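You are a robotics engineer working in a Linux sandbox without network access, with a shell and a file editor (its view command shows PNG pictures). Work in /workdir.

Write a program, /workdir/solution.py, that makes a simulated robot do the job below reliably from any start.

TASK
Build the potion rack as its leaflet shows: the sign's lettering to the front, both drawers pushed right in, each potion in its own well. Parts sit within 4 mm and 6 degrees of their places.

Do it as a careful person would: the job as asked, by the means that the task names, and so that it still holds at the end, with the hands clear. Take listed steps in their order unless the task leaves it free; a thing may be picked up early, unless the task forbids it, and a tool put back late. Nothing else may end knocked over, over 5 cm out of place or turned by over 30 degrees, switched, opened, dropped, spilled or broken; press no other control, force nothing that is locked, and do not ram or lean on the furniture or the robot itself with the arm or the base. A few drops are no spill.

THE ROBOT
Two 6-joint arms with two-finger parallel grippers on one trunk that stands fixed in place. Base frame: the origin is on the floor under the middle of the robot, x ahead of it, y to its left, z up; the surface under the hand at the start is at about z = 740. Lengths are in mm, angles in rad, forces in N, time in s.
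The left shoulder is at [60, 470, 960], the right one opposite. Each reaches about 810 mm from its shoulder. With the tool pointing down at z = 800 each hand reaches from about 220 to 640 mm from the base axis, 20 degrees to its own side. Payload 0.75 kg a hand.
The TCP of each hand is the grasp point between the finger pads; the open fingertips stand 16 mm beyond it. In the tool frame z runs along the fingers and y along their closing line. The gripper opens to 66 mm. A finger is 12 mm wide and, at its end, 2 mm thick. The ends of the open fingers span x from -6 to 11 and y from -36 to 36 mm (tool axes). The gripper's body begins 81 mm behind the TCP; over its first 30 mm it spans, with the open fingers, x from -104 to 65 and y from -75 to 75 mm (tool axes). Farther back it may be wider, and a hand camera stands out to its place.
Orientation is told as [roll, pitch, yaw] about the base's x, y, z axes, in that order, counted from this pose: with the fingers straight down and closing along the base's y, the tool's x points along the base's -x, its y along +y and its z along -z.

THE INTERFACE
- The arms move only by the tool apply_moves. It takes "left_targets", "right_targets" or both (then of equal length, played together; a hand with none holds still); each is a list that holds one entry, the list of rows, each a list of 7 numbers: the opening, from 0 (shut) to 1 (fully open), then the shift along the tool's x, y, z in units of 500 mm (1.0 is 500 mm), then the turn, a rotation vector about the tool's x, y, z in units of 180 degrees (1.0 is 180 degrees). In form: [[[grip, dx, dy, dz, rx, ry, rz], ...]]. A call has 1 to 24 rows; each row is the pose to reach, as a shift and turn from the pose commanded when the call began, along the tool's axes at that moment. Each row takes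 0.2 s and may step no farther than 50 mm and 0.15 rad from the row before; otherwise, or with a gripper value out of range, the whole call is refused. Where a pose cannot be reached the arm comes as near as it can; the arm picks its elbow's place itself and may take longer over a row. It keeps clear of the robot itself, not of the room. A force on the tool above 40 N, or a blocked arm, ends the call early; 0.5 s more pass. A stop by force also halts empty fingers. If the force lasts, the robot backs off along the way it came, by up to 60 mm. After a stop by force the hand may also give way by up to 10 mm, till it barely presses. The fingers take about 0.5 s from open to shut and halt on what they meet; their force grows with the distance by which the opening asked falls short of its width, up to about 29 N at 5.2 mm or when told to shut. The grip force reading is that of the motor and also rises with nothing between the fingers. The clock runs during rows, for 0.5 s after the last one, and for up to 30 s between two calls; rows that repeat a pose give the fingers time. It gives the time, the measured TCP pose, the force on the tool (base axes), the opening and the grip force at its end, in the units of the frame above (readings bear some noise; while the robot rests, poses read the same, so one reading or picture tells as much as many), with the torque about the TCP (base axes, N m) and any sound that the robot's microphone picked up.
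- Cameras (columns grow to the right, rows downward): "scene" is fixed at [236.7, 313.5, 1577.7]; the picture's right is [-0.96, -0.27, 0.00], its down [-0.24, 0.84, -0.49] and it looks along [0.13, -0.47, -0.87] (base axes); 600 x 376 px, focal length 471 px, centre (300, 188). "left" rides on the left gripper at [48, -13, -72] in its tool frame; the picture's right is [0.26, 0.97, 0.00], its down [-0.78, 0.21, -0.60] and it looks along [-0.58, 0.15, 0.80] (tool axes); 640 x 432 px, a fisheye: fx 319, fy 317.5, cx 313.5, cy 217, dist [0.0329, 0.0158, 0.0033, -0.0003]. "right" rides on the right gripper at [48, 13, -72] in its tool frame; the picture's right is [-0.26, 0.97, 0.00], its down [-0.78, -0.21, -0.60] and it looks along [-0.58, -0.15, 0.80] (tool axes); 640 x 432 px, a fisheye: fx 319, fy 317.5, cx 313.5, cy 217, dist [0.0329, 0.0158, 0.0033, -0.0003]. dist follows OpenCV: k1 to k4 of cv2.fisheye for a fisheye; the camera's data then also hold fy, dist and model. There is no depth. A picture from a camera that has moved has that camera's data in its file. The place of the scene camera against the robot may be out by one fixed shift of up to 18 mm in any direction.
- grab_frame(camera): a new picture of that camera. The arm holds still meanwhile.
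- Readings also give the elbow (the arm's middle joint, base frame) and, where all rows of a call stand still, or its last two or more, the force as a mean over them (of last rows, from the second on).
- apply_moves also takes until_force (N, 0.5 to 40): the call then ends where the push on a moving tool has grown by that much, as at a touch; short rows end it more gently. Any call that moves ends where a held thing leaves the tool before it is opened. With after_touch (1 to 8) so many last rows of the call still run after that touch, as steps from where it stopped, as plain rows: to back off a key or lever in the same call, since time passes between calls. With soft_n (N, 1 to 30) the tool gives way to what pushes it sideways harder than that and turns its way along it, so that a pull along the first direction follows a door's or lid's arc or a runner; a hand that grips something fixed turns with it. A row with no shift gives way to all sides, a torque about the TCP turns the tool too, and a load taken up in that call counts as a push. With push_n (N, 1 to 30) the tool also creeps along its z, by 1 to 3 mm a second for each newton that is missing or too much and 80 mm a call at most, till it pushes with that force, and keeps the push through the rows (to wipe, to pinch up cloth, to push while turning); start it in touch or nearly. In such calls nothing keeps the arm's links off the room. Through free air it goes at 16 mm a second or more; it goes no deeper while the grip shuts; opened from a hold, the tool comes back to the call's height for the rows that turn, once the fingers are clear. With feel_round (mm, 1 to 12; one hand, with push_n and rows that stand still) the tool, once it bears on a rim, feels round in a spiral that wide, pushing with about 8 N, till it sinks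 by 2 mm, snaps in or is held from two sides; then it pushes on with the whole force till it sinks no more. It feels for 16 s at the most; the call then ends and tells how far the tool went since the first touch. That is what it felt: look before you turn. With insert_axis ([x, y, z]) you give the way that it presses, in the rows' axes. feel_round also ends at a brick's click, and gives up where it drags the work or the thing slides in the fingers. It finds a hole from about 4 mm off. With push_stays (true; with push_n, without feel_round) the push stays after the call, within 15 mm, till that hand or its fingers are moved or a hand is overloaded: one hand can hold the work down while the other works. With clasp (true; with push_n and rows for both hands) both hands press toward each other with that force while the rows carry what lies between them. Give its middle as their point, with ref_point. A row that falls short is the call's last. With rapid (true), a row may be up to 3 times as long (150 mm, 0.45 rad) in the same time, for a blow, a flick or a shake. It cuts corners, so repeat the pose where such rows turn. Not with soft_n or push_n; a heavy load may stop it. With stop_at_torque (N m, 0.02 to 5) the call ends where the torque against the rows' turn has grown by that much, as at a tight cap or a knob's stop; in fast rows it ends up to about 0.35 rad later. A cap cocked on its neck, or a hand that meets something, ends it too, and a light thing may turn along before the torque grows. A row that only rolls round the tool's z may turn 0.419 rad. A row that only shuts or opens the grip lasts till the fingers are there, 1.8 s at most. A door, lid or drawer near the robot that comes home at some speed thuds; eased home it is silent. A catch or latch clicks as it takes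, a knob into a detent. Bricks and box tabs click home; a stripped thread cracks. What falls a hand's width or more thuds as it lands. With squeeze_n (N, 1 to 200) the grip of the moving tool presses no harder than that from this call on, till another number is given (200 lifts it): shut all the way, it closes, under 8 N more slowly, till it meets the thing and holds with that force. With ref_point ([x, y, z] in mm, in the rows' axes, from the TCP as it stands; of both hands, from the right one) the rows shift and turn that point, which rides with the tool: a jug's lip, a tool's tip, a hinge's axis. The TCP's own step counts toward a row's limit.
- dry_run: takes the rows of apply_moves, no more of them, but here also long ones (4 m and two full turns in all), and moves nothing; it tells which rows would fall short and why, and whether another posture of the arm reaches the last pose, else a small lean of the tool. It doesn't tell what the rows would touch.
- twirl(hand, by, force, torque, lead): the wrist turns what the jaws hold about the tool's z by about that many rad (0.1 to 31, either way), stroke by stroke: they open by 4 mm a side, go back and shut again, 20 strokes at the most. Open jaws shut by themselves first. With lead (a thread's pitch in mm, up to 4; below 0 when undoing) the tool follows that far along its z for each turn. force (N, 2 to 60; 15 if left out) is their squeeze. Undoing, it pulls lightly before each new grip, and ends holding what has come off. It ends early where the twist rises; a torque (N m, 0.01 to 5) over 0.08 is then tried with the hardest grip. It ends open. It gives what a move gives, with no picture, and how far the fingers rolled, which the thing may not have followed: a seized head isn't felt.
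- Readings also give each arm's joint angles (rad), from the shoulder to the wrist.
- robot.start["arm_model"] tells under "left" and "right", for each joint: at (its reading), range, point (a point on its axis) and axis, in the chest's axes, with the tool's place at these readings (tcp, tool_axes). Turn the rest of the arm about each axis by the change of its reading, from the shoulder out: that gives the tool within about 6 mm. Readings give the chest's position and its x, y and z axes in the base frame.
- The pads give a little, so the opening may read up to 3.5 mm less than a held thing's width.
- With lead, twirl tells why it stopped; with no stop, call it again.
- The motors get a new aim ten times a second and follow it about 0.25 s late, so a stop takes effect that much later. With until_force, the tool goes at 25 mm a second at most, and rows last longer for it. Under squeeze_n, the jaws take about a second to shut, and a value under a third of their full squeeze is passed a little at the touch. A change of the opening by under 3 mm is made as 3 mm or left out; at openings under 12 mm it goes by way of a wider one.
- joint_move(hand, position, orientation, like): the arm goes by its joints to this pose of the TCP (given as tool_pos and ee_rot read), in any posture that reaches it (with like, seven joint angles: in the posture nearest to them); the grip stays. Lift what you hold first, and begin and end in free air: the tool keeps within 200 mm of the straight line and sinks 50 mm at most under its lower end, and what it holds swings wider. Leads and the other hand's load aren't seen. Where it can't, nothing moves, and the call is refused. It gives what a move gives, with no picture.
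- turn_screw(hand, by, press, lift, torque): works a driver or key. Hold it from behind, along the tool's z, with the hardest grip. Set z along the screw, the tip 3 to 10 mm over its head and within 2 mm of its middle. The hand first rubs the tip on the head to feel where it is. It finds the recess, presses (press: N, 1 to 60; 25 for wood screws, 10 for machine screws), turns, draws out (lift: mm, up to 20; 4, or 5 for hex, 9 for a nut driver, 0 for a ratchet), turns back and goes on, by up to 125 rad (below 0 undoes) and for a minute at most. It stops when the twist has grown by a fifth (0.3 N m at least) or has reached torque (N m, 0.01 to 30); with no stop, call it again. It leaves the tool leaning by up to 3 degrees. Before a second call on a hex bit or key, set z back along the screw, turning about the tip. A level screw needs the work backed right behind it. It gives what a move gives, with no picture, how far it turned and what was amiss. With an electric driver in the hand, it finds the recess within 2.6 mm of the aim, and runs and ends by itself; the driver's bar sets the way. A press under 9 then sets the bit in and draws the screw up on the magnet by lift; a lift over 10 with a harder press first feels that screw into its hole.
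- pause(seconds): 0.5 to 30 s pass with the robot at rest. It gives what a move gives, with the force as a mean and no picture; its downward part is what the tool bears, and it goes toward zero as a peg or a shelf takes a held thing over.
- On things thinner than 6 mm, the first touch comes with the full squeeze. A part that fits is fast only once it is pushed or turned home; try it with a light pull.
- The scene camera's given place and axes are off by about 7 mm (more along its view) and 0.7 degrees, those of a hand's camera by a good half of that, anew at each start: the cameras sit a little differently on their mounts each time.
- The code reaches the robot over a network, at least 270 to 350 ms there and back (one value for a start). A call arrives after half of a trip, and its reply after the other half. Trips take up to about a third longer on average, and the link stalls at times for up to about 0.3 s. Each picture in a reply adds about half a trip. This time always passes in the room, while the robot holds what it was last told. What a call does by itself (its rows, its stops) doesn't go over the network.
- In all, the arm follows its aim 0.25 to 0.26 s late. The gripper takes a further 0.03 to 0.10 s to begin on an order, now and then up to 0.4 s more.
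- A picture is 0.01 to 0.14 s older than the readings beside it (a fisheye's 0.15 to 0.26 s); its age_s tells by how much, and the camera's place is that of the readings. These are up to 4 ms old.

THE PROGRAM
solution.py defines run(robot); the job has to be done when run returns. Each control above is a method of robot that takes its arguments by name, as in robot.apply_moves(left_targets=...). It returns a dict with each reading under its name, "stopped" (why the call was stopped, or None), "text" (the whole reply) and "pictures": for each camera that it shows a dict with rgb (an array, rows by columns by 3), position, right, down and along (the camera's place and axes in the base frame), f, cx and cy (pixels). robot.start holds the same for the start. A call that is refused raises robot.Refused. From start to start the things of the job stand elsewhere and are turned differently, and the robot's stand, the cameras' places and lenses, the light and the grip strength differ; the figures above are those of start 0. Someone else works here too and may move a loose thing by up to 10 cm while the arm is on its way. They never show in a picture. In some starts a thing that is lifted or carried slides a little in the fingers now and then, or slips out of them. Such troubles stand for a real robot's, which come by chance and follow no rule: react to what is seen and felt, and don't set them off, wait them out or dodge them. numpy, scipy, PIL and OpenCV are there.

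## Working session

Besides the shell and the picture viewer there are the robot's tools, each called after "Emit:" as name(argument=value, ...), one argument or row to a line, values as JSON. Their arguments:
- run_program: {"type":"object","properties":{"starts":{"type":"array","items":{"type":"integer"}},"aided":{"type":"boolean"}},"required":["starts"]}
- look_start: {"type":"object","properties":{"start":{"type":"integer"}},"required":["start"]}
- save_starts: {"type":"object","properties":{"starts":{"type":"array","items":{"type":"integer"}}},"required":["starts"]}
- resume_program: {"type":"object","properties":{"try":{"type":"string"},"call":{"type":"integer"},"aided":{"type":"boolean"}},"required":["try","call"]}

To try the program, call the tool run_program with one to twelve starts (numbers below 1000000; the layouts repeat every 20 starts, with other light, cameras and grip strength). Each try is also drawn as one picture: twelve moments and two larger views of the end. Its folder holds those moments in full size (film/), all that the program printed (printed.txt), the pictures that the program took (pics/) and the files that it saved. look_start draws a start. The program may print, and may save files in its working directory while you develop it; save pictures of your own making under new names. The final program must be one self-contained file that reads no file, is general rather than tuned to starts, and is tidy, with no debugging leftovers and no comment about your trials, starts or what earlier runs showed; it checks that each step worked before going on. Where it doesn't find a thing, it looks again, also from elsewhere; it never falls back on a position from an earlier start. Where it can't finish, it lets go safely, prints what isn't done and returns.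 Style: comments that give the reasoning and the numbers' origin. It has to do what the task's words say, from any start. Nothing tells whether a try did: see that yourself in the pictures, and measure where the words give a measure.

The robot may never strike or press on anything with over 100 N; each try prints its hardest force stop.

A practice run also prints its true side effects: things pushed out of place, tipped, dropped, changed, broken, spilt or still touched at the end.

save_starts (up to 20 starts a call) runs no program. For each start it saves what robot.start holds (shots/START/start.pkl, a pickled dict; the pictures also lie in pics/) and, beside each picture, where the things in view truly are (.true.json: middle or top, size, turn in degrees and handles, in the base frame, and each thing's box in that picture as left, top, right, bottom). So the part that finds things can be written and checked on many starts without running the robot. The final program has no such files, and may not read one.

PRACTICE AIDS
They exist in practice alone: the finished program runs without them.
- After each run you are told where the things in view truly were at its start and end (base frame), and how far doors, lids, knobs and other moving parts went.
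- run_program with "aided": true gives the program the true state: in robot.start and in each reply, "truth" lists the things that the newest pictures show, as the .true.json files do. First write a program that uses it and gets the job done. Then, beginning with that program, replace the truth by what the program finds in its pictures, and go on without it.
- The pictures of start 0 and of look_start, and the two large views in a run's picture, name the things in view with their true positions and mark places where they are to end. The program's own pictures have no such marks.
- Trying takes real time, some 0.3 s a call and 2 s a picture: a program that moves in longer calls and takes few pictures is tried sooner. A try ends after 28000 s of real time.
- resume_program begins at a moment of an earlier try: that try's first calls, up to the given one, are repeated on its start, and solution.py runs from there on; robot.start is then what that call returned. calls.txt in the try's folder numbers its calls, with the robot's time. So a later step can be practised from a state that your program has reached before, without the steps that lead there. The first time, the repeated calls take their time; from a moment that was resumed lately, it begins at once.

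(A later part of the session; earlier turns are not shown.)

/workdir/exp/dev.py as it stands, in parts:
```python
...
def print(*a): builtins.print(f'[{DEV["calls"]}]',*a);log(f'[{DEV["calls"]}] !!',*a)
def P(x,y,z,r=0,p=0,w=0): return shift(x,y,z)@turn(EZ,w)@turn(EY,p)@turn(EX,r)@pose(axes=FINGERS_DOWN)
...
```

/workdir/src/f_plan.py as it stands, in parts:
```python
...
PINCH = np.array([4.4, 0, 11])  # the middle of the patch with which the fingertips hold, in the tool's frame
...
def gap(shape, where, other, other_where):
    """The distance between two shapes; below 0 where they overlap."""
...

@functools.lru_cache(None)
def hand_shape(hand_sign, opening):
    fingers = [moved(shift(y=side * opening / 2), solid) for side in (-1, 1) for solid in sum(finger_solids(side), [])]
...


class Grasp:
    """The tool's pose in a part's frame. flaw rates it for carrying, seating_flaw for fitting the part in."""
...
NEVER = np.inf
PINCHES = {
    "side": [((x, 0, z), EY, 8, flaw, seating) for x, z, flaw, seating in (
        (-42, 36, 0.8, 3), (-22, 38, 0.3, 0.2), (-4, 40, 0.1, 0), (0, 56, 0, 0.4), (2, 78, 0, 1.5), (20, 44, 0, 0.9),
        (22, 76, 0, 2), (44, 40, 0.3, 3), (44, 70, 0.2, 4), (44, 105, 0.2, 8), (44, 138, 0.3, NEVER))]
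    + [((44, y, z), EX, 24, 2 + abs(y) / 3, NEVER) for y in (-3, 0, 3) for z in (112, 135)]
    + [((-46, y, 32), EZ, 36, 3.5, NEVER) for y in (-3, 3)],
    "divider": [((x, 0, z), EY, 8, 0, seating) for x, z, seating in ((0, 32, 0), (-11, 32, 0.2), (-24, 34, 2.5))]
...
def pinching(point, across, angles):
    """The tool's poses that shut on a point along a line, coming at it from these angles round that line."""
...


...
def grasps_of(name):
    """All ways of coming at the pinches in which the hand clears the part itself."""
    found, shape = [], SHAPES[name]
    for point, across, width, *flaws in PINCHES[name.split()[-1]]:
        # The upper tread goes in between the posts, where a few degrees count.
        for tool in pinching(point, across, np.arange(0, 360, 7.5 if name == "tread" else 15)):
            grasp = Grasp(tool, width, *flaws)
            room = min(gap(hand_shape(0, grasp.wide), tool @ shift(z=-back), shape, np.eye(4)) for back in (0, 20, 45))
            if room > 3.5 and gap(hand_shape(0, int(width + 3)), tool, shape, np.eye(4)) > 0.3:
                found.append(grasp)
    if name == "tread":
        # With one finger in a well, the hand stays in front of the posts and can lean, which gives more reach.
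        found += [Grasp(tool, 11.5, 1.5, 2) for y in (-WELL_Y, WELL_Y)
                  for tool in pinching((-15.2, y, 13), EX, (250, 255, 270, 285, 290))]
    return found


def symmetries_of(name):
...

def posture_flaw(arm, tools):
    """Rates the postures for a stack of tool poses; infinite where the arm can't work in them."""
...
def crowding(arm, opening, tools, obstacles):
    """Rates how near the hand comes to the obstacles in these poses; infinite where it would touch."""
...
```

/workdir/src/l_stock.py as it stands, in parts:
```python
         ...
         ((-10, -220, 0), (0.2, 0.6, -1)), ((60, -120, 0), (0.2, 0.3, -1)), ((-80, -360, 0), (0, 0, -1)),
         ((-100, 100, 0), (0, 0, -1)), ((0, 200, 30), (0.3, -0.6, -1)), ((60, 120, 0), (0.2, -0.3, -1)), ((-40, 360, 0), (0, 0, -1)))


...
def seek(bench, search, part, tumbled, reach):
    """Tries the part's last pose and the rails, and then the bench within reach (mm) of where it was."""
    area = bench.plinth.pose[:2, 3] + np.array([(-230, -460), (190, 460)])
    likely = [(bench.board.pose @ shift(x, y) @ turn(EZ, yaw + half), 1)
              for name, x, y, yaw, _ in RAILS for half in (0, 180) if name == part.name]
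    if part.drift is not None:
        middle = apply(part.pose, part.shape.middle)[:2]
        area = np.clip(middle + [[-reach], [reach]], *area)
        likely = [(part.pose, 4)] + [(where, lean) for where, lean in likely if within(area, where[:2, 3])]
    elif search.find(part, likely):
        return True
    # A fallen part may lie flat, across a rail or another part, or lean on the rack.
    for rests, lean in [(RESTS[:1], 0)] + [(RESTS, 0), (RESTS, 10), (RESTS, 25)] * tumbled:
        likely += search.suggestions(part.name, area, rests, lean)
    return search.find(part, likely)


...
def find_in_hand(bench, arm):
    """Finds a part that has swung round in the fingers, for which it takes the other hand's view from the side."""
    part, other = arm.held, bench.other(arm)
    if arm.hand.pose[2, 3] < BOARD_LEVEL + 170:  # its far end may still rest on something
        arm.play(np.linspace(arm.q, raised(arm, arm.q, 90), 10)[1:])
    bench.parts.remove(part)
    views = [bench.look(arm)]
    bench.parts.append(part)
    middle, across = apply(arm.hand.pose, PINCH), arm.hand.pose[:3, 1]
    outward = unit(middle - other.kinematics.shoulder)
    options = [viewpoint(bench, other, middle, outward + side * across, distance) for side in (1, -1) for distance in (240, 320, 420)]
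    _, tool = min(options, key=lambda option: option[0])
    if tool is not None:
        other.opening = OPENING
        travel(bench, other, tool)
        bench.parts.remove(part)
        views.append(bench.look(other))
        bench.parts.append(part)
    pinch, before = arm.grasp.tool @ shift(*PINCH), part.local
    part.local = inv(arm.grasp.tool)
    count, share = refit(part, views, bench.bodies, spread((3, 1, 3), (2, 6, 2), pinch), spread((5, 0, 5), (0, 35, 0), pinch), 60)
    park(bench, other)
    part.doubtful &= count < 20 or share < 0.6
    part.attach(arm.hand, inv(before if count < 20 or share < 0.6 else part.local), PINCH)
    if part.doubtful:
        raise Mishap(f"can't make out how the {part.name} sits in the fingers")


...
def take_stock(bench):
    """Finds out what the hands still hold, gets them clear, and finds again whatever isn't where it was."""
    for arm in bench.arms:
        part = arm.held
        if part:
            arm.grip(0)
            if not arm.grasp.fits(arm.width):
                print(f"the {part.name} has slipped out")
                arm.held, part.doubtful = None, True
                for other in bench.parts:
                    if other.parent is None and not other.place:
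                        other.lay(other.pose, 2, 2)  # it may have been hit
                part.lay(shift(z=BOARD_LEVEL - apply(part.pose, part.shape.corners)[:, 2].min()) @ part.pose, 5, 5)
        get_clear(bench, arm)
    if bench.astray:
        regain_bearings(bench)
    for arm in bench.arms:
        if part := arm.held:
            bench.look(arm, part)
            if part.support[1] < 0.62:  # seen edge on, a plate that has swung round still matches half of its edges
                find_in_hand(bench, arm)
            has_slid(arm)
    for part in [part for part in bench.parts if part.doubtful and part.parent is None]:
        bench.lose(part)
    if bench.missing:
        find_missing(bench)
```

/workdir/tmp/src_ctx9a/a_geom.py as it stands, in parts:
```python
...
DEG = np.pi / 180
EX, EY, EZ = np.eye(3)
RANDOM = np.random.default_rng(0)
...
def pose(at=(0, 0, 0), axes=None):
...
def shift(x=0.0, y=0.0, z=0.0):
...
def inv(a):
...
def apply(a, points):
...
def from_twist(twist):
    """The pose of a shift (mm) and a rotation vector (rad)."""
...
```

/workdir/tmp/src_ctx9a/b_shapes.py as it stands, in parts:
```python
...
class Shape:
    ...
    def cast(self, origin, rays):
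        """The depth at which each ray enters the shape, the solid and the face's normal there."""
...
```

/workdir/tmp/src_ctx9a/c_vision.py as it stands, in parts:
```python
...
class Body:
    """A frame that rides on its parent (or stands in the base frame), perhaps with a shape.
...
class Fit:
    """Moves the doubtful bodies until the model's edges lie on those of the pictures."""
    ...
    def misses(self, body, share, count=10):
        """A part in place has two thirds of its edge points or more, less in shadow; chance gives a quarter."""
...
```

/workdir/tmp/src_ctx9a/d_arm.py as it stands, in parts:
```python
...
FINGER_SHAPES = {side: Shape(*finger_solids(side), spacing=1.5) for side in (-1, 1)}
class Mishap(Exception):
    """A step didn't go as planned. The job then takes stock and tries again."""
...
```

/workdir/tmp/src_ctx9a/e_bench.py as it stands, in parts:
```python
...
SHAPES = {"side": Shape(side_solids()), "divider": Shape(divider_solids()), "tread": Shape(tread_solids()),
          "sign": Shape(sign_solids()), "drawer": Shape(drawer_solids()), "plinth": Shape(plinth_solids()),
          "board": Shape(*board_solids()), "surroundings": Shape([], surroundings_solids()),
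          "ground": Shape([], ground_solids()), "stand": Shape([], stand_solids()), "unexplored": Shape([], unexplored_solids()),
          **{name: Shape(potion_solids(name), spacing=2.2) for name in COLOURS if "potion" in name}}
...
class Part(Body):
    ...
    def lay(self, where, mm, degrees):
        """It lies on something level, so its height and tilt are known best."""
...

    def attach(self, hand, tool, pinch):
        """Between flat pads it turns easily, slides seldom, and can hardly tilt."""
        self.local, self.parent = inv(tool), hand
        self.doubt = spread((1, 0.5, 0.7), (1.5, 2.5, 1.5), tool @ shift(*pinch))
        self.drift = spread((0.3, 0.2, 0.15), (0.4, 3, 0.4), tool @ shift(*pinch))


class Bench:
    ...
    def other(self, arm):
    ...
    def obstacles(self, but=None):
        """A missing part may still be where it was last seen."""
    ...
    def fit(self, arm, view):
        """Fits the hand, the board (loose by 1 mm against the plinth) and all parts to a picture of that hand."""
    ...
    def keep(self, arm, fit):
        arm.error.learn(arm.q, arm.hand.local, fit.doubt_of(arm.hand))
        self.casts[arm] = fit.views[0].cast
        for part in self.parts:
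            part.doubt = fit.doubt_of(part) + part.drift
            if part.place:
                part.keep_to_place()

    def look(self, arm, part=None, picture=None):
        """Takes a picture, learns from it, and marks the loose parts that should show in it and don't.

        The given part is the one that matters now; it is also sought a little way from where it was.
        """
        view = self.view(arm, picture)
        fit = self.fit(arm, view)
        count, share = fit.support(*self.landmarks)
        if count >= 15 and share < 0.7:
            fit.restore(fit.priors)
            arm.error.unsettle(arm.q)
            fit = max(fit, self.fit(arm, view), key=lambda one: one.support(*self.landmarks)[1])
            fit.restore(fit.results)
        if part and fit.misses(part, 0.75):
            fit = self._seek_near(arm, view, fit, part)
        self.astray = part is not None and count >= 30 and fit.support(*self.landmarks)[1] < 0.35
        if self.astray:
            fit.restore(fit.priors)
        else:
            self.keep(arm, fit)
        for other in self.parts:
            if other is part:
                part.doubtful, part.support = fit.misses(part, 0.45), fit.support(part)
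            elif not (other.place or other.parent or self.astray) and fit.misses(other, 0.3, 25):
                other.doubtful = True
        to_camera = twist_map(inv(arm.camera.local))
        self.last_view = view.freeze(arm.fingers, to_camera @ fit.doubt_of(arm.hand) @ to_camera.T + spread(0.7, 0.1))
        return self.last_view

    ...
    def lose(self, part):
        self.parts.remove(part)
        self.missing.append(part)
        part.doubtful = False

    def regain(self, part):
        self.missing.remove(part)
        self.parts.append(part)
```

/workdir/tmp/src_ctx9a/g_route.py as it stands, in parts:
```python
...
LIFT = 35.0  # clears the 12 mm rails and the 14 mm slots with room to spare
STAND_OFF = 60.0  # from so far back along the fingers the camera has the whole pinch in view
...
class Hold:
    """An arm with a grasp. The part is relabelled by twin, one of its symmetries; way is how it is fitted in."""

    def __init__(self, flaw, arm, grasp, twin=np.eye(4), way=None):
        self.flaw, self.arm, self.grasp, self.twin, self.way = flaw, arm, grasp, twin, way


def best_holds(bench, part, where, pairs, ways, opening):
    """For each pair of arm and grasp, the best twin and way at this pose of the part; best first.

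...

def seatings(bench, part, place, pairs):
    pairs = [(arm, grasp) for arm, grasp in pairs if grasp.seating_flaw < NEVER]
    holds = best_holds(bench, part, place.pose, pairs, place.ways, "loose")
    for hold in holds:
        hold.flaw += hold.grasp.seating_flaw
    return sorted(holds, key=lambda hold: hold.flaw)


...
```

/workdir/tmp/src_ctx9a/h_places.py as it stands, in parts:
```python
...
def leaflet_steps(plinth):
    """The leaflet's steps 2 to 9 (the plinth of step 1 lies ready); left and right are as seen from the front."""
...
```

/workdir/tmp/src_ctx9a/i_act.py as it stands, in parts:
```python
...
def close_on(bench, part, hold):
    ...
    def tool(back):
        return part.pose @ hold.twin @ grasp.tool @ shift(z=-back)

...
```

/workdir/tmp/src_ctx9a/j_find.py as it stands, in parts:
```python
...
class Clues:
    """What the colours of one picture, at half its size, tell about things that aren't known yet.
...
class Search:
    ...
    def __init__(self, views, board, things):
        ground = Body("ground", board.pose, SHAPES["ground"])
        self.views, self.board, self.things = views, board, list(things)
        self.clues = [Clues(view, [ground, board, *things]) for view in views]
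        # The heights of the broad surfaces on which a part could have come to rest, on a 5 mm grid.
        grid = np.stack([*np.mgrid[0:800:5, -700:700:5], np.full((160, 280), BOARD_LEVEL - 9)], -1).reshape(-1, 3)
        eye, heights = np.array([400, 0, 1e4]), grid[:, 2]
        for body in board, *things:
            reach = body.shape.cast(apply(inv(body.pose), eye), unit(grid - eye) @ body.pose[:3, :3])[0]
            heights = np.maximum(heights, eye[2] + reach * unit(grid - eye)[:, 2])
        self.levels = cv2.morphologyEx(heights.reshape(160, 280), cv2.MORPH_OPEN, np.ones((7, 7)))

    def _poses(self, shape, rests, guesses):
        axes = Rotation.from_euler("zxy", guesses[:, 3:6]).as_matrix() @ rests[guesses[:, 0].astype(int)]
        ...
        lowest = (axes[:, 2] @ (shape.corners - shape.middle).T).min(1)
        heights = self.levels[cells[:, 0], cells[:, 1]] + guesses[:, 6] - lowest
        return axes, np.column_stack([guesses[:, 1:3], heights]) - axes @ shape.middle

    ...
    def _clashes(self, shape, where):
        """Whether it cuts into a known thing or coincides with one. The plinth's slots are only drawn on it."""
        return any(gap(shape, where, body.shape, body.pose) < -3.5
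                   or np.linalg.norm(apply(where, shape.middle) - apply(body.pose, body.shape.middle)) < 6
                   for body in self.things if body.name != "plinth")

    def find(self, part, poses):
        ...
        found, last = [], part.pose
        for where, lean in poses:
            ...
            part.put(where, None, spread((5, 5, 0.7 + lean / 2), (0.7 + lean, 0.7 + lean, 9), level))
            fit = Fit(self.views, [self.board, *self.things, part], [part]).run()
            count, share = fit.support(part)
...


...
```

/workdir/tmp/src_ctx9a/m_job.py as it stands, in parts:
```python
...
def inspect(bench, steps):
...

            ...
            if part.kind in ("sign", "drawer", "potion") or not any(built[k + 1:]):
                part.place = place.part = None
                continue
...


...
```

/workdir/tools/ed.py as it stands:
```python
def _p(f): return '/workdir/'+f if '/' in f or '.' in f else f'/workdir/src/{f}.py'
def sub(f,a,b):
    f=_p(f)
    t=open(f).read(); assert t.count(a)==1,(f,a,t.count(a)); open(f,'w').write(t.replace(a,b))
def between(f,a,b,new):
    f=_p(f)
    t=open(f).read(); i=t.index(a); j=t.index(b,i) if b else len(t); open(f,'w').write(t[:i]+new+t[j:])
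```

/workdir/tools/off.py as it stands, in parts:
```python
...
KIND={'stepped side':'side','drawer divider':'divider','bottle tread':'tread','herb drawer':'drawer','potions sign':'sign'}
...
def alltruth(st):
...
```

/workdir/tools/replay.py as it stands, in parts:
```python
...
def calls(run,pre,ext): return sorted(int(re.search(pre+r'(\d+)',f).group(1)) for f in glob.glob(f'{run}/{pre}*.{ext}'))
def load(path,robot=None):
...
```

```bash
cd /workdir && ./py - <<'E'
from ed import *
sub('j_find','''        heights = self.levels[cells[:, 0], cells[:, 1]] + guesses[:, 6] - lowest''','''        heights = self.levels[cells[:, 0], cells[:, 1]] + np.abs(guesses[:, 6]) - lowest''')
sub('j_find','''        ground = Body("ground", board.pose, SHAPES["ground"])
        self.views, self.board, self.things = views, board, list(things)
        self.clues = [Clues(view, [ground, board, *things]) for view in views]
''','''        self.views, self.things = views, [board, *things]
        self.ground = Body("ground", board.pose, SHAPES["ground"])
        self.clues = [Clues(view, [self.ground, *self.things]) for view in views]
''')
sub('j_find','        for body in board, *things:\n','        for body in self.things:\n')
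sub('j_find','''        self.levels = cv2.morphologyEx(heights.reshape(160, 280), cv2.MORPH_OPEN, np.ones((7, 7)))''','''        self.levels = cv2.dilate(cv2.erode(heights.reshape(160, 280), np.ones((7, 7))), np.ones((9, 9)))''')
sub('j_find','''        return any(gap(shape, where, body.shape, body.pose) < -3.5
                   or np.linalg.norm(apply(where, shape.middle) - apply(body.pose, body.shape.middle)) < 6
                   for body in self.things if body.name != "plinth")''','''        return any(gap(shape, where, body.shape, body.pose) < (-15 if body.name == "plinth" else -3.5)
                   or np.linalg.norm(apply(where, shape.middle) - apply(body.pose, body.shape.middle)) < 6
                   for body in [self.ground, *self.things])''')
sub('j_find','Fit(self.views, [self.board, *self.things, part], [part])','Fit(self.views, [*self.things, part], [part])')
sub('l_stock','np.array([(-230, -460), (190, 460)])','np.array([(-230, -600), (230, 600)])')
sub('l_stock','''((60, 120, 0), (0.2, -0.3, -1)), ((-40, 360, 0), (0, 0, -1)))''','''((60, 120, 0), (0.2, -0.3, -1)),
         ((-40, 360, 0), (0, 0, -1)), ((-100, -500, 0), (0, 0, -1)), ((-100, 500, 0), (0, 0, -1)))''')
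sub('e_bench','''            elif not (other.place or other.parent or self.astray) and fit.misses(other, 0.3, 25):
''','''            elif not (other.parent or self.astray) and fit.misses(other, *((0.15, 60) if other.place else (0.3, 25))):
''')
sub('e_bench','marks the loose parts that should show','marks the parts that should show')
sub('e_bench','''        part.doubtful = False

    def regain''','''        part.doubtful = False
        part.leave_place()

    def regain''')
sub('e_bench','''    def attach(self, hand''','''    def leave_place(self):
        if self.place:
            self.place.part = self.place = None

    def attach(self, hand''')
sub('i_act','''    if part.place:
        part.place.part = part.place = None
''','''    part.leave_place()
''')
sub('m_job','part.place = place.part = None','part.leave_place()')
sub('i_act','''    if part.doubtful:
        raise Mishap(f"the {part.name} isn't where it was")
''','''    for other in bench.parts:
        if other.doubtful and (other is part or other.place):
            raise Mishap(f"the {other.name} isn't where it was")
''')
E
grep -n "self.board" src/j_find.py
cat > tmp/cases.py <<'E'
from replay import *
CASES={'div3':('031_start3',235,'divider','divider'),'side6':('031_start6',57,'side','left side'),'side9':('031_start9',32,'side','left side'),
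'sign15':('032_start15',260,'sign','sign'),'sign18':('032_start18',307,'sign','sign'),'yel4':('032_start4',575,'yellow potion','yellow potion')}
def case(name):
    run,call,pn,title=CASES[name];run='runs/'+run
    cs=calls(run,'state','pkl');n=min(c for c in cs if c>=call)
    b=load(f'{run}/state{n}.pkl')[0]
    steps=leaflet_steps(b.plinth);places={p.title:p for s in steps for p in s}
    for p in b.parts:
        if p.place: p.place=places[p.place.title];p.place.part=p
    for a in b.arms:
        if a.held: print('note: holds',a.held.name)
    parts=[p for p in b.parts if p.name==pn and not p.place]
    return b,parts,places[title]
if __name__=='__main__':
  for name in CASES:
    b,parts,pl=case(name)
    for p in parts:
        print(name,p.name,'mid',apply(inv(b.plinth.pose)@p.pose,p.shape.middle),'abs',apply(p.pose,p.shape.middle),'axes',(inv(b.plinth.pose)@p.pose)[:3,:3].T.round(1).tolist())
        res=collections.Counter()
        for arm in b.arms:
            for g in grasps_of(p.name):
                for twin in symmetries_of(p.name):
                    T=p.pose@twin@g.tool
                    if T[2,2]>0.1: continue
                    f=posture_flaw(arm,np.array([T@shift(z=-k) for k in (0,25,60)]+[shift(z=35)@T])).max()
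                    sh=hand_shape(arm.kinematics.hand_sign,g.wide)
                    gs={o.name:min(gap(sh,T@shift(z=-k),o.shape,o.pose) for k in (0,25,60)) for o in b.obstacles(p)}
                    w=min(gs,key=gs.get)
                    res[arm.name[0],'reach' if f<np.inf else '-', 'clear' if gs[w]>1 else f'near {w}' if gs[w]>-3 else 'hit']+=1
        print('   ',dict(res))
E
./py tmp/cases.py
```

```text
Traceback (most recent call last):
  File "/workdir/tmp/cases.py", line 17, in <module>
    b,parts,pl=case(name)
               ~~~~^^^^^^
  File "/workdir/tmp/cases.py", line 6, in case
    cs=calls(run,'state','pkl');n=min(c for c in cs if c>=call)
                                  ~~~^^^^^^^^^^^^^^^^^^^^^^^^^^
ValueError: min() iterable argument is empty
```

```bash
cd /workdir && grep -h -E "seek (sign|yellow potion) \(True, 35" runs/032_start{15,18,4}/log.txt; grep -E "^\[(56[0-9]|57[0-9]|58[0-9])\]" runs/032_start4/log.txt | cut -c1-150; ./py - <<'E'
from ed import *
sub('tmp/cases.py',"""    cs=calls(run,'state','pkl');n=min(c for c in cs if c>=call)
    b=load(f'{run}/state{n}.pkl')[0]
""","""    cs=calls(run,'state','pkl');n=min([c for c in cs if c>=call] or [max(cs)])
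    b=load(f'{run}/state{n}.pkl')[0]
    if name=='div3':
        a=b.arms[0];p=a.held;a.held=None;p.lay(b.plinth.pose@from_twist(np.r_[47.5,109,3.3,np.array([-66.5,-1.6,1.1])*DEG]),.5,.5)
""")
sub('tmp/cases.py',"575","566")
E
./py tmp/cases.py
```

```text
   seek sign (True, 35) True [ 119.7  -39.5    3.8  111.4    1.7 -140.2] err[-2.8 -1.1  1.4] 5s
   seek yellow potion (True, 35) True [-116.3  -90.6   10.2 -115.8  -22.3  116.9] err[-0.3 -0.  -0.6] 15s
   seek sign (True, 35) True [ 98.2 -81.6  10.6 142.7  -2.8 105.9] err[ 0.3  0.4 -1.2] 9s
   seek yellow potion (True, 35) True [-103.8 -132.3    0.1    0.1    0.1  -61.6] err[0.2 0.6 0.1] 18s
   seek sign (True, 35) True [  51.7 -220.2    0.4   -0.1    0.     7.5] err[ 0.7 -0.2  0.4] 15s
   seek yellow potion (True, 35) True [-33.8 -20.8  80.1  45.   80.7 -45.7] err[ 1.3 -0.1 -1.6] 14s
[562] seat yellow potion L 2.0 p[ 0 0 21] z[ 5 -0 -9] cam[-9 0 -5] str530 pivot[ 7.8 -7.8  0. ] entry[-1.6  1.6  7.   4.9  4.9 -0. ]
[563] !! DROP yellow potion row 6 of 6 at [-31.5 -24.4  86.7   5.4   5.1   0.2]
[564] !! dropped
[565] !! the yellow potion has slipped out
[565] find_missing ['yellow potion']
[575] pick_up red potion R 0.3 p[ 0 0 21] z[-3 8 -5] cam[ 2 -5 -9] str408
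[584] seat red potion R 3.3 p[ 0 0 21] z[ 8 2 -5] cam[-5 -1 -9] str557 pivot[7.8 7.8 0. ] entry[-1.6 -1.6  7.  -4.9  4.9  0. ]
[585] !! DROP red potion row 6 of 46 at [-102.6 -246.   143.2    1.1   -0.7   96.8]
[586] !! dropped
[587] !! the red potion has slipped out
[587] find_missing ['red potion']
div3 divider mid [ 46.7 131.5  13.1] abs [511.5 153.2 762.1] axes [[1.0, 0.0, 0.0], [-0.0, 0.4, -0.9], [-0.0, 0.9, 0.4]]
    {('l', '-', 'hit'): 163, ('l', 'reach', 'hit'): 109, ('r', '-', 'hit'): 272}
side6 side mid [ 53.5 242.8  16.6] abs [607.9 245.3 765.6] axes [[-0.5, -0.8, 0.0], [-0.0, -0.0, -1.0], [0.8, -0.5, -0.0]]
    {('l', 'reach', 'hit'): 86, ('l', '-', 'hit'): 330, ('l', '-', 'near side'): 3, ('l', 'reach', 'near side'): 2, ('r', '-', 'hit'): 416, ('r', '-', 'near side'): 5}
side6 side mid [131.5 231.8   9.4] abs [684.9 228.6 758.4] axes [[-0.9, 0.1, 0.3], [0.3, 0.1, 0.9], [0.1, 1.0, -0.1]]
    {('l', '-', 'hit'): 201, ('l', 'reach', 'hit'): 67, ('r', '-', 'hit'): 268}
note: holds side
side9 side mid [ -3.2  62.2 123.1] abs [483.  131.3 872.1] axes [[1.0, -0.0, 0.1], [-0.0, 1.0, 0.1], [-0.1, -0.1, 1.0]]
    {('l', 'reach', 'hit'): 8, ('l', 'reach', 'clear'): 143, ('l', 'reach', 'near tread'): 2, ('l', '-', 'hit'): 44, ('l', '-', 'clear'): 77, ('l', 'reach', 'near plinth'): 1, ('r', '-', 'hit'): 52, ('r', '-', 'clear'): 220, ('r', '-', 'near tread'): 2, ('r', '-', 'near plinth'): 1}
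side9 side mid [-48.9 177.8  17.1] abs [437.9 247.2 766.1] axes [[-0.2, -0.9, -0.2], [0.1, 0.2, -1.0], [1.0, -0.2, 0.0]]
    {('l', '-', 'hit'): 178, ('l', 'reach', 'hit'): 110, ('r', '-', 'hit'): 288}
sign15 sign mid [100.2 -40.1   8.4] abs [ 518.2 -151.6  757.4] axes [[-0.2, -0.0, -1.0], [0.0, -1.0, -0.0], [-1.0, -0.0, 0.2]]
    {('l', '-', 'hit'): 270, ('r', '-', 'hit'): 193, ('r', 'reach', 'hit'): 77}
sign18 sign mid [117.3 -82.6   4.8] abs [ 607.5 -241.7  753.8] axes [[0.3, -0.0, 1.0], [-0.0, -1.0, 0.0], [1.0, -0.1, -0.3]]
    {('l', '-', 'hit'): 260, ('r', '-', 'hit'): 210, ('r', 'reach', 'hit'): 50}
note: holds red potion
yel4 yellow potion mid [-20.7 -42.1  80.4] abs [462.   17.4 829.4] axes [[0.0, -0.0, -1.0], [0.9, 0.5, -0.0], [0.5, -0.9, 0.0]]
    {('l', '-', 'near plinth'): 2, ('l', '-', 'hit'): 608, ('l', 'reach', 'hit'): 174, ('l', 'reach', 'near tread'): 14, ('l', '-', 'near tread'): 22, ('l', '-', 'clear'): 8, ('l', '-', 'near drawer'): 2, ('l', 'reach', 'clear'): 32, ('l', 'reach', 'near drawer'): 14, ('l', 'reach', 'near side'): 2, ('l', '-', 'near side'): 10, ('r', '-', 'hit'): 660, ('r', '-', 'near plinth'): 2, ('r', '-', 'clear'): 28, ('r', '-', 'near tread'): 22, ('r', '-', 'near drawer'): 12, ('r', 'reach', 'clear'): 14, ('r', 'reach', 'near drawer'): 4, ('r', 'reach', 'near tread'): 12, ('r', 'reach', 'near side'): 8, ('r', 'reach', 'hit'): 122, ('r', '-', 'near side'): 4}
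```

```bash
cd /workdir && cat > tmp/dense.py <<'E'
from cases import *
rng=np.random.default_rng(0)
def dense(name,n=4000):
    sh=SHAPES[name];out=[]
    for _ in range(n):
        ax=np.eye(3)[rng.integers(3)];p=rng.uniform(sh.low,sh.high)
        if 'potion' in name: ax=EY;p[0]=0
        hits=[sh.cast(p+s*200*ax,-s*ax[None]) for s in (1,-1)]
        a,c=hits[0][0][0],hits[1][0][0]
        if a==np.inf or 400-a-c>58 or min(abs(h[2][0]@ax) for h in hits)<0.9: continue
        out.append((p+ax*(c-a)/2,ax,400-a-c))
    return out
for name in sys.argv[1:]:
    b,parts,pl=case(name)
    for p in parts:
        if p.parent: continue
        res=collections.Counter();best=[]
        for pt,ax,w in dense(p.name,1500):
            for T0 in pinching(pt,ax,rng.uniform(0,360,6)):
                T=p.pose@T0
                if T[2,2]>0: continue
                fs=[posture_flaw(arm,np.array([T@shift(z=-k) for k in (0,25,60)]+[shift(z=35)@T])).max() for arm in b.arms]
                if min(fs)==np.inf: res['unreach']+=1;continue
                sh=hand_shape(0,int(w+10))
                if min(gap(sh,T0@shift(z=-k),p.shape,np.eye(4)) for k in (0,20,45))<2 or gap(hand_shape(0,int(w+3)),T0,p.shape,np.eye(4))<0.3: res['self']+=1;continue
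                gs={o.name:gap(sh,T,o.shape,o.pose) for o in b.obstacles(p)};o=min(gs,key=gs.get)
                res['clear' if gs[o]>1 else 'near '+o if gs[o]>-3 else 'hit '+o]+=1
                best.append((gs[o],o,pt.round(),ax,round(w),(T[:3,2]*10).round(),round(min(fs),1)))
        print(name,dict(res))
        for x in sorted(best,key=lambda x:-x[0])[:5]: print('    %.1f'%x[0],*x[1:])
E
OMP_NUM_THREADS=1 ./py tmp/dense.py div3 side6 side9 & OMP_NUM_THREADS=1 ./py tmp/dense.py sign15 sign18 > tmp/o2; wait; cat tmp/o2
```

```text
div3 {'unreach': 3559, 'hit side': 498, 'hit surroundings': 1277, 'hit board': 321, 'self': 694, 'hit tread': 82, 'hit plinth': 25}
    -5.2 surroundings [-30.   0.  48.] [0. 1. 0.] 8 [ 3. -9. -4.] 0.4
    -6.4 surroundings [-32.   0.  44.] [0. 1. 0.] 8 [ 2. -9. -4.] 0.5
    -7.2 surroundings [-30.   0.  47.] [0. 1. 0.] 8 [ 4. -8. -4.] 0.5
    -7.3 surroundings [-35.  -0.  49.] [0. 1. 0.] 8 [ 4. -8. -4.] 0.5
    -7.4 surroundings [-30.   0.  48.] [0. 1. 0.] 8 [ 3. -9. -4.] 0.5
side6 {'self': 744, 'unreach': 2502, 'hit surroundings': 505, 'hit side': 40, 'hit divider': 16, 'hit tread': 47, 'clear': 57, 'near side': 36, 'near divider': 1}
    13.2 board [-53.  -4.  32.] [0. 0. 1.] 36 [  2.   2. -10.] 0.1
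    13.1 board [-53.  -4.  32.] [0. 0. 1.] 36 [  2.   2. -10.] 0.1
    12.0 board [-53.  -4.  32.] [0. 0. 1.] 36 [ 2.  3. -9.] 0.1
    11.2 side [-51.  -3.  32.] [0. 0. 1.] 36 [ -1.  -1. -10.] 0.0
    10.1 side [-50.  -4.  32.] [0. 0. 1.] 36 [ -2.  -2. -10.] 0.3
side6 {'unreach': 3195, 'self': 158, 'hit surroundings': 321, 'hit divider': 28, 'hit board': 4, 'hit side': 98, 'hit plinth': 2}
    -3.5 board [53. -0. 16.] [0. 1. 0.] 8 [ 9. -1. -3.] 0.6
    -3.7 side [52.  0. 31.] [0. 1. 0.] 8 [ 9.  1. -3.] 0.4
    -3.7 board [53. -0. 16.] [0. 1. 0.] 8 [ 9. -1. -3.] 0.6
    -3.7 board [45. -0. 20.] [0. 1. 0.] 8 [ 9.  3. -3.] 0.4
    -3.9 side [52.  0. 31.] [0. 1. 0.] 8 [ 9.  1. -3.] 0.5
note: holds side
side9 {'unreach': 1468, 'hit surroundings': 504, 'self': 1451, 'hit side': 333, 'hit board': 17, 'clear': 55, 'near board': 21, 'hit tread': 7, 'hit plinth': 5, 'near side': 1, 'near surroundings': 2, 'hit stand': 2}
    14.2 tread [-55.  -3.  32.] [0. 0. 1.] 36 [  0.   1. -10.] 0.1
    14.2 tread [-55.  -3.  32.] [0. 0. 1.] 36 [  0.   1. -10.] 0.1
    13.9 tread [-55.  -3.  32.] [0. 0. 1.] 36 [  0.   1. -10.] 0.1
    13.8 tread [-55.  -3.  32.] [0. 0. 1.] 36 [  0.   1. -10.] 0.0
    13.0 tread [-51.  -3.  32.] [0. 0. 1.] 36 [ -0.  -2. -10.] 0.3
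sign15 {'unreach': 4071, 'self': 293, 'hit surroundings': 767, 'hit side': 94, 'hit drawer': 134, 'hit plinth': 6, 'hit yellow potion': 38, 'hit board': 12, 'hit divider': 29}
    -13.2 surroundings [-2. 52. 19.] [0. 0. 1.] 37 [-2.  3. -9.] 2.1
    -13.2 surroundings [-2. 41. 19.] [0. 0. 1.] 38 [-2.  3. -9.] 1.8
    -13.4 surroundings [-2. 48. 19.] [0. 0. 1.] 38 [-2.  3. -9.] 1.9
    -13.5 surroundings [-2. 34. 19.] [0. 0. 1.] 39 [-2.  4. -9.] 1.5
    -14.0 surroundings [-2. 14. 20.] [0. 0. 1.] 40 [-2.  5. -9.] 1.0
sign18 {'hit tread': 261, 'unreach': 4700, 'hit side': 56, 'hit divider': 25, 'hit surroundings': 353, 'self': 153, 'hit drawer': 100, 'hit board': 30}
    -23.3 surroundings [-0. 65. 31.] [1. 0. 0.] 6 [ 7.  7. -2.] 0.6
    -23.6 surroundings [-0. 23. 31.] [1. 0. 0.] 6 [ 7.  7. -2.] 0.7
    -23.6 drawer [-0. 65. 31.] [1. 0. 0.] 6 [ 6.  7. -2.] 0.6
    -23.9 surroundings [ 0. 31. 36.] [1. 0. 0.] 6 [ 8.  5. -2.] 0.7
    -23.9 surroundings [ -0. -14.  34.] [1. 0. 0.] 6 [ 8.  5. -2.] 0.8
```

```bash
cd /workdir && cat tmp/leaf.py | head -30; ./py - <<'E'
from off import *
for st in range(20):
    T=alltruth(st);P=[t for t in T if 'plinth' in t['name']][0]['centre']
    L=[t for t in T if 'leaflet' in t['name']]
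    print(st,P[:2],[(np.subtract(l['centre'],P)[:2].tolist(),l['yaw'],l.get('size')) for l in L],[(t['name'],np.subtract(t['centre'],P)[:2].tolist()) for t in T if t['name'] not in KIND and 'potion' not in t['name']])
E
```

```text
from off import *
for st in range(20):
    T=alltruth(st);p=[t for t in T if 'plinth' in t['name']][0]
    print(st,p['centre'][:2],[(t['name'],[round(a-b) for a,b in zip(t['centre'],p['centre'])],t['size'],t['yaw']) for t in T if t['name'] not in KIND and t['name'] not in SHAPES and 'plinth' not in t['name'] and 'board' not in t['name']])
0 [428.0, -130.0] [] []
1 [478.0, -80.0] [] []
2 [478.0, -130.0] [] []
3 [478.0, 20.0] [] []
4 [478.0, 70.0] [([256.0, -84.0], -90.0, [420.0, 193.0, 265.0])] []
5 [478.0, 20.0] [] []
6 [528.0, 20.0] [] []
7 [428.0, 20.0] [([259.0, -97.0], -84.0, [420.0, 193.0, 265.0])] []
8 [478.0, -130.0] [([303.0, 8.0], -89.0, [420.0, 193.0, 265.0])] []
9 [478.0, 70.0] [([250.0, 66.0], -87.0, [420.0, 193.0, 265.0])] []
10 [478.0, -80.0] [] []
11 [428.0, -30.0] [([272.0, 82.0], -90.0, [420.0, 193.0, 265.0])] []
12 [428.0, -80.0] [([289.0, 108.0], -98.0, [420.0, 193.0, 265.0])] []
13 [428.0, 70.0] [] []
14 [478.0, -80.0] [] []
15 [428.0, -80.0] [([276.0, 109.0], -91.0, [420.0, 193.0, 265.0])] []
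16 [428.0, -30.0] [([276.0, -109.0], -92.0, [420.0, 193.0, 265.0])] []
17 [428.0, -30.0] [([295.0, 43.0], -84.0, [420.0, 193.0, 265.0])] []
18 [478.0, -130.0] [] []
19 [478.0, -80.0] [] []
```

```bash
cd /workdir && ./py - <<'E'
from ed import *
sub('f_plan','''    + [((-46, y, 32), EZ, 36, 3.5, NEVER) for y in (-3, 3)],''','''    + [((-52, y, 32), EZ, 36, 3.5, NEVER) for y in (-3, 3)],''')
sub('g_route','''    """An arm with a grasp. The part is relabelled by twin, one of its symmetries; way is how it is fitted in."""

    def __init__(self, flaw, arm, grasp, twin=np.eye(4), way=None):
        self.flaw, self.arm, self.grasp, self.twin, self.way = flaw, arm, grasp, twin, way
''','''    """An arm with a grasp. The part is relabelled by twin, one of its symmetries; way is how it is fitted in.

    skew is the tool's departure from the grasp before the fingers shut.
    """

    def __init__(self, flaw, arm, grasp, twin=np.eye(4), way=None, skew=np.eye(4)):
        self.flaw, self.arm, self.grasp, self.twin, self.way, self.skew = flaw, arm, grasp, twin, way, skew
''')
sub('g_route','''def seatings(bench''','''def awkward_pickup(bench, part, count=30000):
    """For a part that lies where the usual grasps can't get at it: the best of many drawn round them, or None.

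    The fingers open less and may come askew, as the pads square the part up when they shut. The leaflet,
    which stands up to 65 mm behind the room that is kept for it, is given 25 mm less.
    """
    def strays(*deviations):
        twists = RANDOM.normal(0, deviations, (count, 6)) * (1, 1, 1, DEG, DEG, DEG)
        return twists, np.array([shift(*PINCH) @ from_twist(twist) @ shift(*-PINCH) for twist in twists])

    obstacles = [body for body in bench.obstacles(part) if body is not bench.surroundings]
    obstacles.append(Body("surroundings", shift(25), SHAPES["surroundings"], bench.plinth))
    usual, twins = RANDOM.choice(grasps_of(part.name), count), RANDOM.choice(symmetries_of(part.name), count)
    squared = np.array([grasp.tool for grasp in usual]) @ strays(14, 0, 4, 0, 6, 0)[1]
    angles, skews = strays(0, 0, 0, 13, 0, 7)
    tools = part.pose @ twins @ squared @ skews
    passing = np.stack([tools @ shift(z=-back) for back in (0, 25, STAND_OFF)] + [shift(z=LIFT) @ tools], 1)
    flaws = np.array([posture_flaw(arm, passing).max(1) for arm in bench.arms]) + ((angles / (10 * DEG)) ** 2).sum(1)
    flaws[:, tools[:, 2, 2] > 0] = np.inf
    best = Hold(np.inf, None, None)
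    for side, k in zip(*np.unravel_index(np.argsort(flaws, None), flaws.shape)):
        arm, grasp = bench.arms[side], Grasp(squared[k], usual[k].width, usual[k].flaw, usual[k].seating_flaw)
        grasp.wide -= 5
        if flaws[side, k] >= best.flaw:
            break
        if gets_round(part.shape, grasp, skews[k]):
            flaw = flaws[side, k] + crowding(arm, grasp.wide, passing[k, :3], obstacles)
            if flaw < best.flaw:
                best = Hold(flaw, arm, grasp, twins[k], skew=skews[k])
    return best if best.arm else None


def seatings(bench''')
between('f_plan','@functools.lru_cache(None)\ndef grasps_of','    if name == "tread":\n        # With one','''def gets_round(shape, grasp, skew=np.eye(4)):
    """Whether the open hand clears the part, and both fingers meet it as they shut even if the hand is 3 mm out."""
    def distance(hand, tool):
        return gap(hand, tool, shape, np.eye(4))

    tool = grasp.tool @ skew
    return (all(distance(FINGER_SHAPES[side], tool @ shift(x, side * (grasp.width / 2 - 3), -3)) < 0 for side in (-1, 1) for x in (-3, 3))
            and distance(hand_shape(0, int(grasp.width + 3)), grasp.tool) > 0.3
            and all(distance(hand_shape(0, grasp.wide), tool @ shift(z=-back)) > 3.5 for back in (0, 20, 45)))


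@functools.lru_cache(None)
def grasps_of(name):
    """All ways of coming at the pinches in which the hand clears the part itself."""
    # The upper tread goes in between the posts, where a few degrees count.
    angles = np.arange(0, 360, 7.5 if name == "tread" else 15)
    found = [Grasp(tool, width, *flaws) for point, across, width, *flaws in PINCHES[name.split()[-1]]
             for tool in pinching(point, across, angles)]
    found = [grasp for grasp in found if gets_round(SHAPES[name], grasp)]
''')
sub('i_act','return part.pose @ hold.twin @ grasp.tool @ shift(z=-back)','return part.pose @ hold.twin @ grasp.tool @ hold.skew @ shift(z=-back)')
E
cat > tmp/gcount.py <<'E'
import sys;sys.path.insert(0,sys.argv[1])
from f_plan import *
for n in ['side','divider','tread','sign','drawer','red potion']:
    print(n,dict(collections.Counter((tuple(int(v) for v in g.pinch.round()),g.width) for g in grasps_of(n))))
E
python3 tmp/gcount.py tmp/src_ctx9a > tmp/o1; python3 tmp/gcount.py src > tmp/o2; cat tmp/o1; echo; cat tmp/o2
```

```text
side {((-42, 0, 36), 8): 29, ((-22, 0, 38), 8): 32, ((-4, 0, 40), 8): 35, ((0, 0, 56), 8): 36, ((2, 0, 78), 8): 31, ((20, 0, 44), 8): 35, ((22, 0, 76), 8): 31, ((44, 0, 40), 8): 23, ((44, 0, 70), 8): 28, ((44, 0, 105), 8): 31, ((44, 0, 138), 8): 29, ((44, -3, 112), 24): 14, ((44, -3, 135), 24): 36, ((44, 0, 112), 24): 14, ((44, 0, 135), 24): 36, ((44, 3, 112), 24): 14, ((44, 3, 135), 24): 36}
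divider {((0, 0, 32), 8): 48, ((-11, 0, 32), 8): 48, ((-24, 0, 34), 8): 48, ((-10, -3, 24), 49): 48, ((-10, 3, 24), 49): 48}
tread {((0, 0, 9), 42): 86, ((0, 10, 9), 42): 80, ((0, 20, 9), 42): 77, ((0, 35, 9), 42): 73, ((0, 66, 9), 42): 71, ((0, 76, 7), 14): 68, ((-12, 0, 7), 14): 70, ((0, 50, 5), 42): 72, ((-15, -28, 13), 11.5): 10, ((-15, 28, 13), 11.5): 10}
sign {((0, 0, 27), 6): 34, ((0, -24, 26), 6): 36, ((0, 24, 26), 6): 36, ((0, -48, 25), 6): 34, ((0, 48, 25), 6): 34, ((0, -72, 22), 6): 34, ((0, 72, 22), 6): 34, ((-4, -42, 19), 38): 36, ((-3, -42, 19), 38): 1, ((-4, 0, 20), 40): 41, ((-3, 0, 20), 40): 1, ((-4, 42, 19), 38): 36, ((-3, 42, 19), 38): 1, ((4, -42, 19), 38): 36, ((3, -42, 19), 38): 1, ((4, 0, 20), 40): 40, ((3, 0, 20), 40): 2, ((4, 42, 19), 38): 35, ((3, 42, 19), 38): 2}
drawer {((-19, 0, 21), 57): 48, ((6, 0, 21), 57): 48, ((-28, -15, 27), 5): 4, ((-28, 15, 27), 5): 4, ((6, -27, 23), 3): 11, ((6, 27, 23), 3): 11, ((6, -25, 16), 31): 48, ((6, 25, 16), 31): 48}
red potion {((0, 0, 21), 22): 48, ((0, 0, 44), 9.4): 14}

side {((-42, 0, 36), 8): 29, ((-22, 0, 38), 8): 32, ((-4, 0, 40), 8): 35, ((0, 0, 56), 8): 36, ((2, 0, 78), 8): 31, ((20, 0, 44), 8): 35, ((22, 0, 76), 8): 31, ((44, 0, 40), 8): 23, ((44, 0, 70), 8): 28, ((44, 0, 105), 8): 31, ((44, 0, 138), 8): 29, ((44, -3, 112), 24): 14, ((44, -3, 135), 24): 36, ((44, 0, 112), 24): 14, ((44, 0, 135), 24): 36, ((44, 3, 112), 24): 14, ((44, 3, 135), 24): 36, ((-52, -3, 32), 36): 9, ((-52, 3, 32), 36): 9}
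divider {((0, 0, 32), 8): 48, ((-11, 0, 32), 8): 48, ((-24, 0, 34), 8): 48, ((-10, -3, 24), 49): 48, ((-10, 3, 24), 49): 48}
tread {((0, 0, 9), 42): 86, ((0, 10, 9), 42): 80, ((0, 20, 9), 42): 77, ((0, 35, 9), 42): 73, ((0, 66, 9), 42): 71, ((0, 76, 7), 14): 68, ((-12, 0, 7), 14): 70, ((0, 50, 5), 42): 72, ((-15, -28, 13), 11.5): 10, ((-15, 28, 13), 11.5): 10}
sign {((0, 0, 27), 6): 34, ((0, -24, 26), 6): 36, ((0, 24, 26), 6): 36, ((0, -48, 25), 6): 34, ((0, 48, 25), 6): 34, ((0, -72, 22), 6): 34, ((0, 72, 22), 6): 34, ((-4, -42, 19), 38): 36, ((-3, -42, 19), 38): 1, ((-4, 0, 20), 40): 41, ((-3, 0, 20), 40): 1, ((-4, 42, 19), 38): 36, ((-3, 42, 19), 38): 1, ((4, -42, 19), 38): 36, ((3, -42, 19), 38): 1, ((4, 0, 20), 40): 40, ((3, 0, 20), 40): 2, ((4, 42, 19), 38): 35, ((3, 42, 19), 38): 2}
drawer {((-19, 0, 21), 57): 48, ((6, 0, 21), 57): 48, ((-28, -15, 27), 5): 4, ((-28, 15, 27), 5): 4, ((6, -27, 23), 3): 11, ((6, 27, 23), 3): 11, ((6, -25, 16), 31): 48, ((6, 25, 16), 31): 48}
red potion {((0, 0, 21), 22): 48, ((0, 0, 44), 9.4): 14}
```

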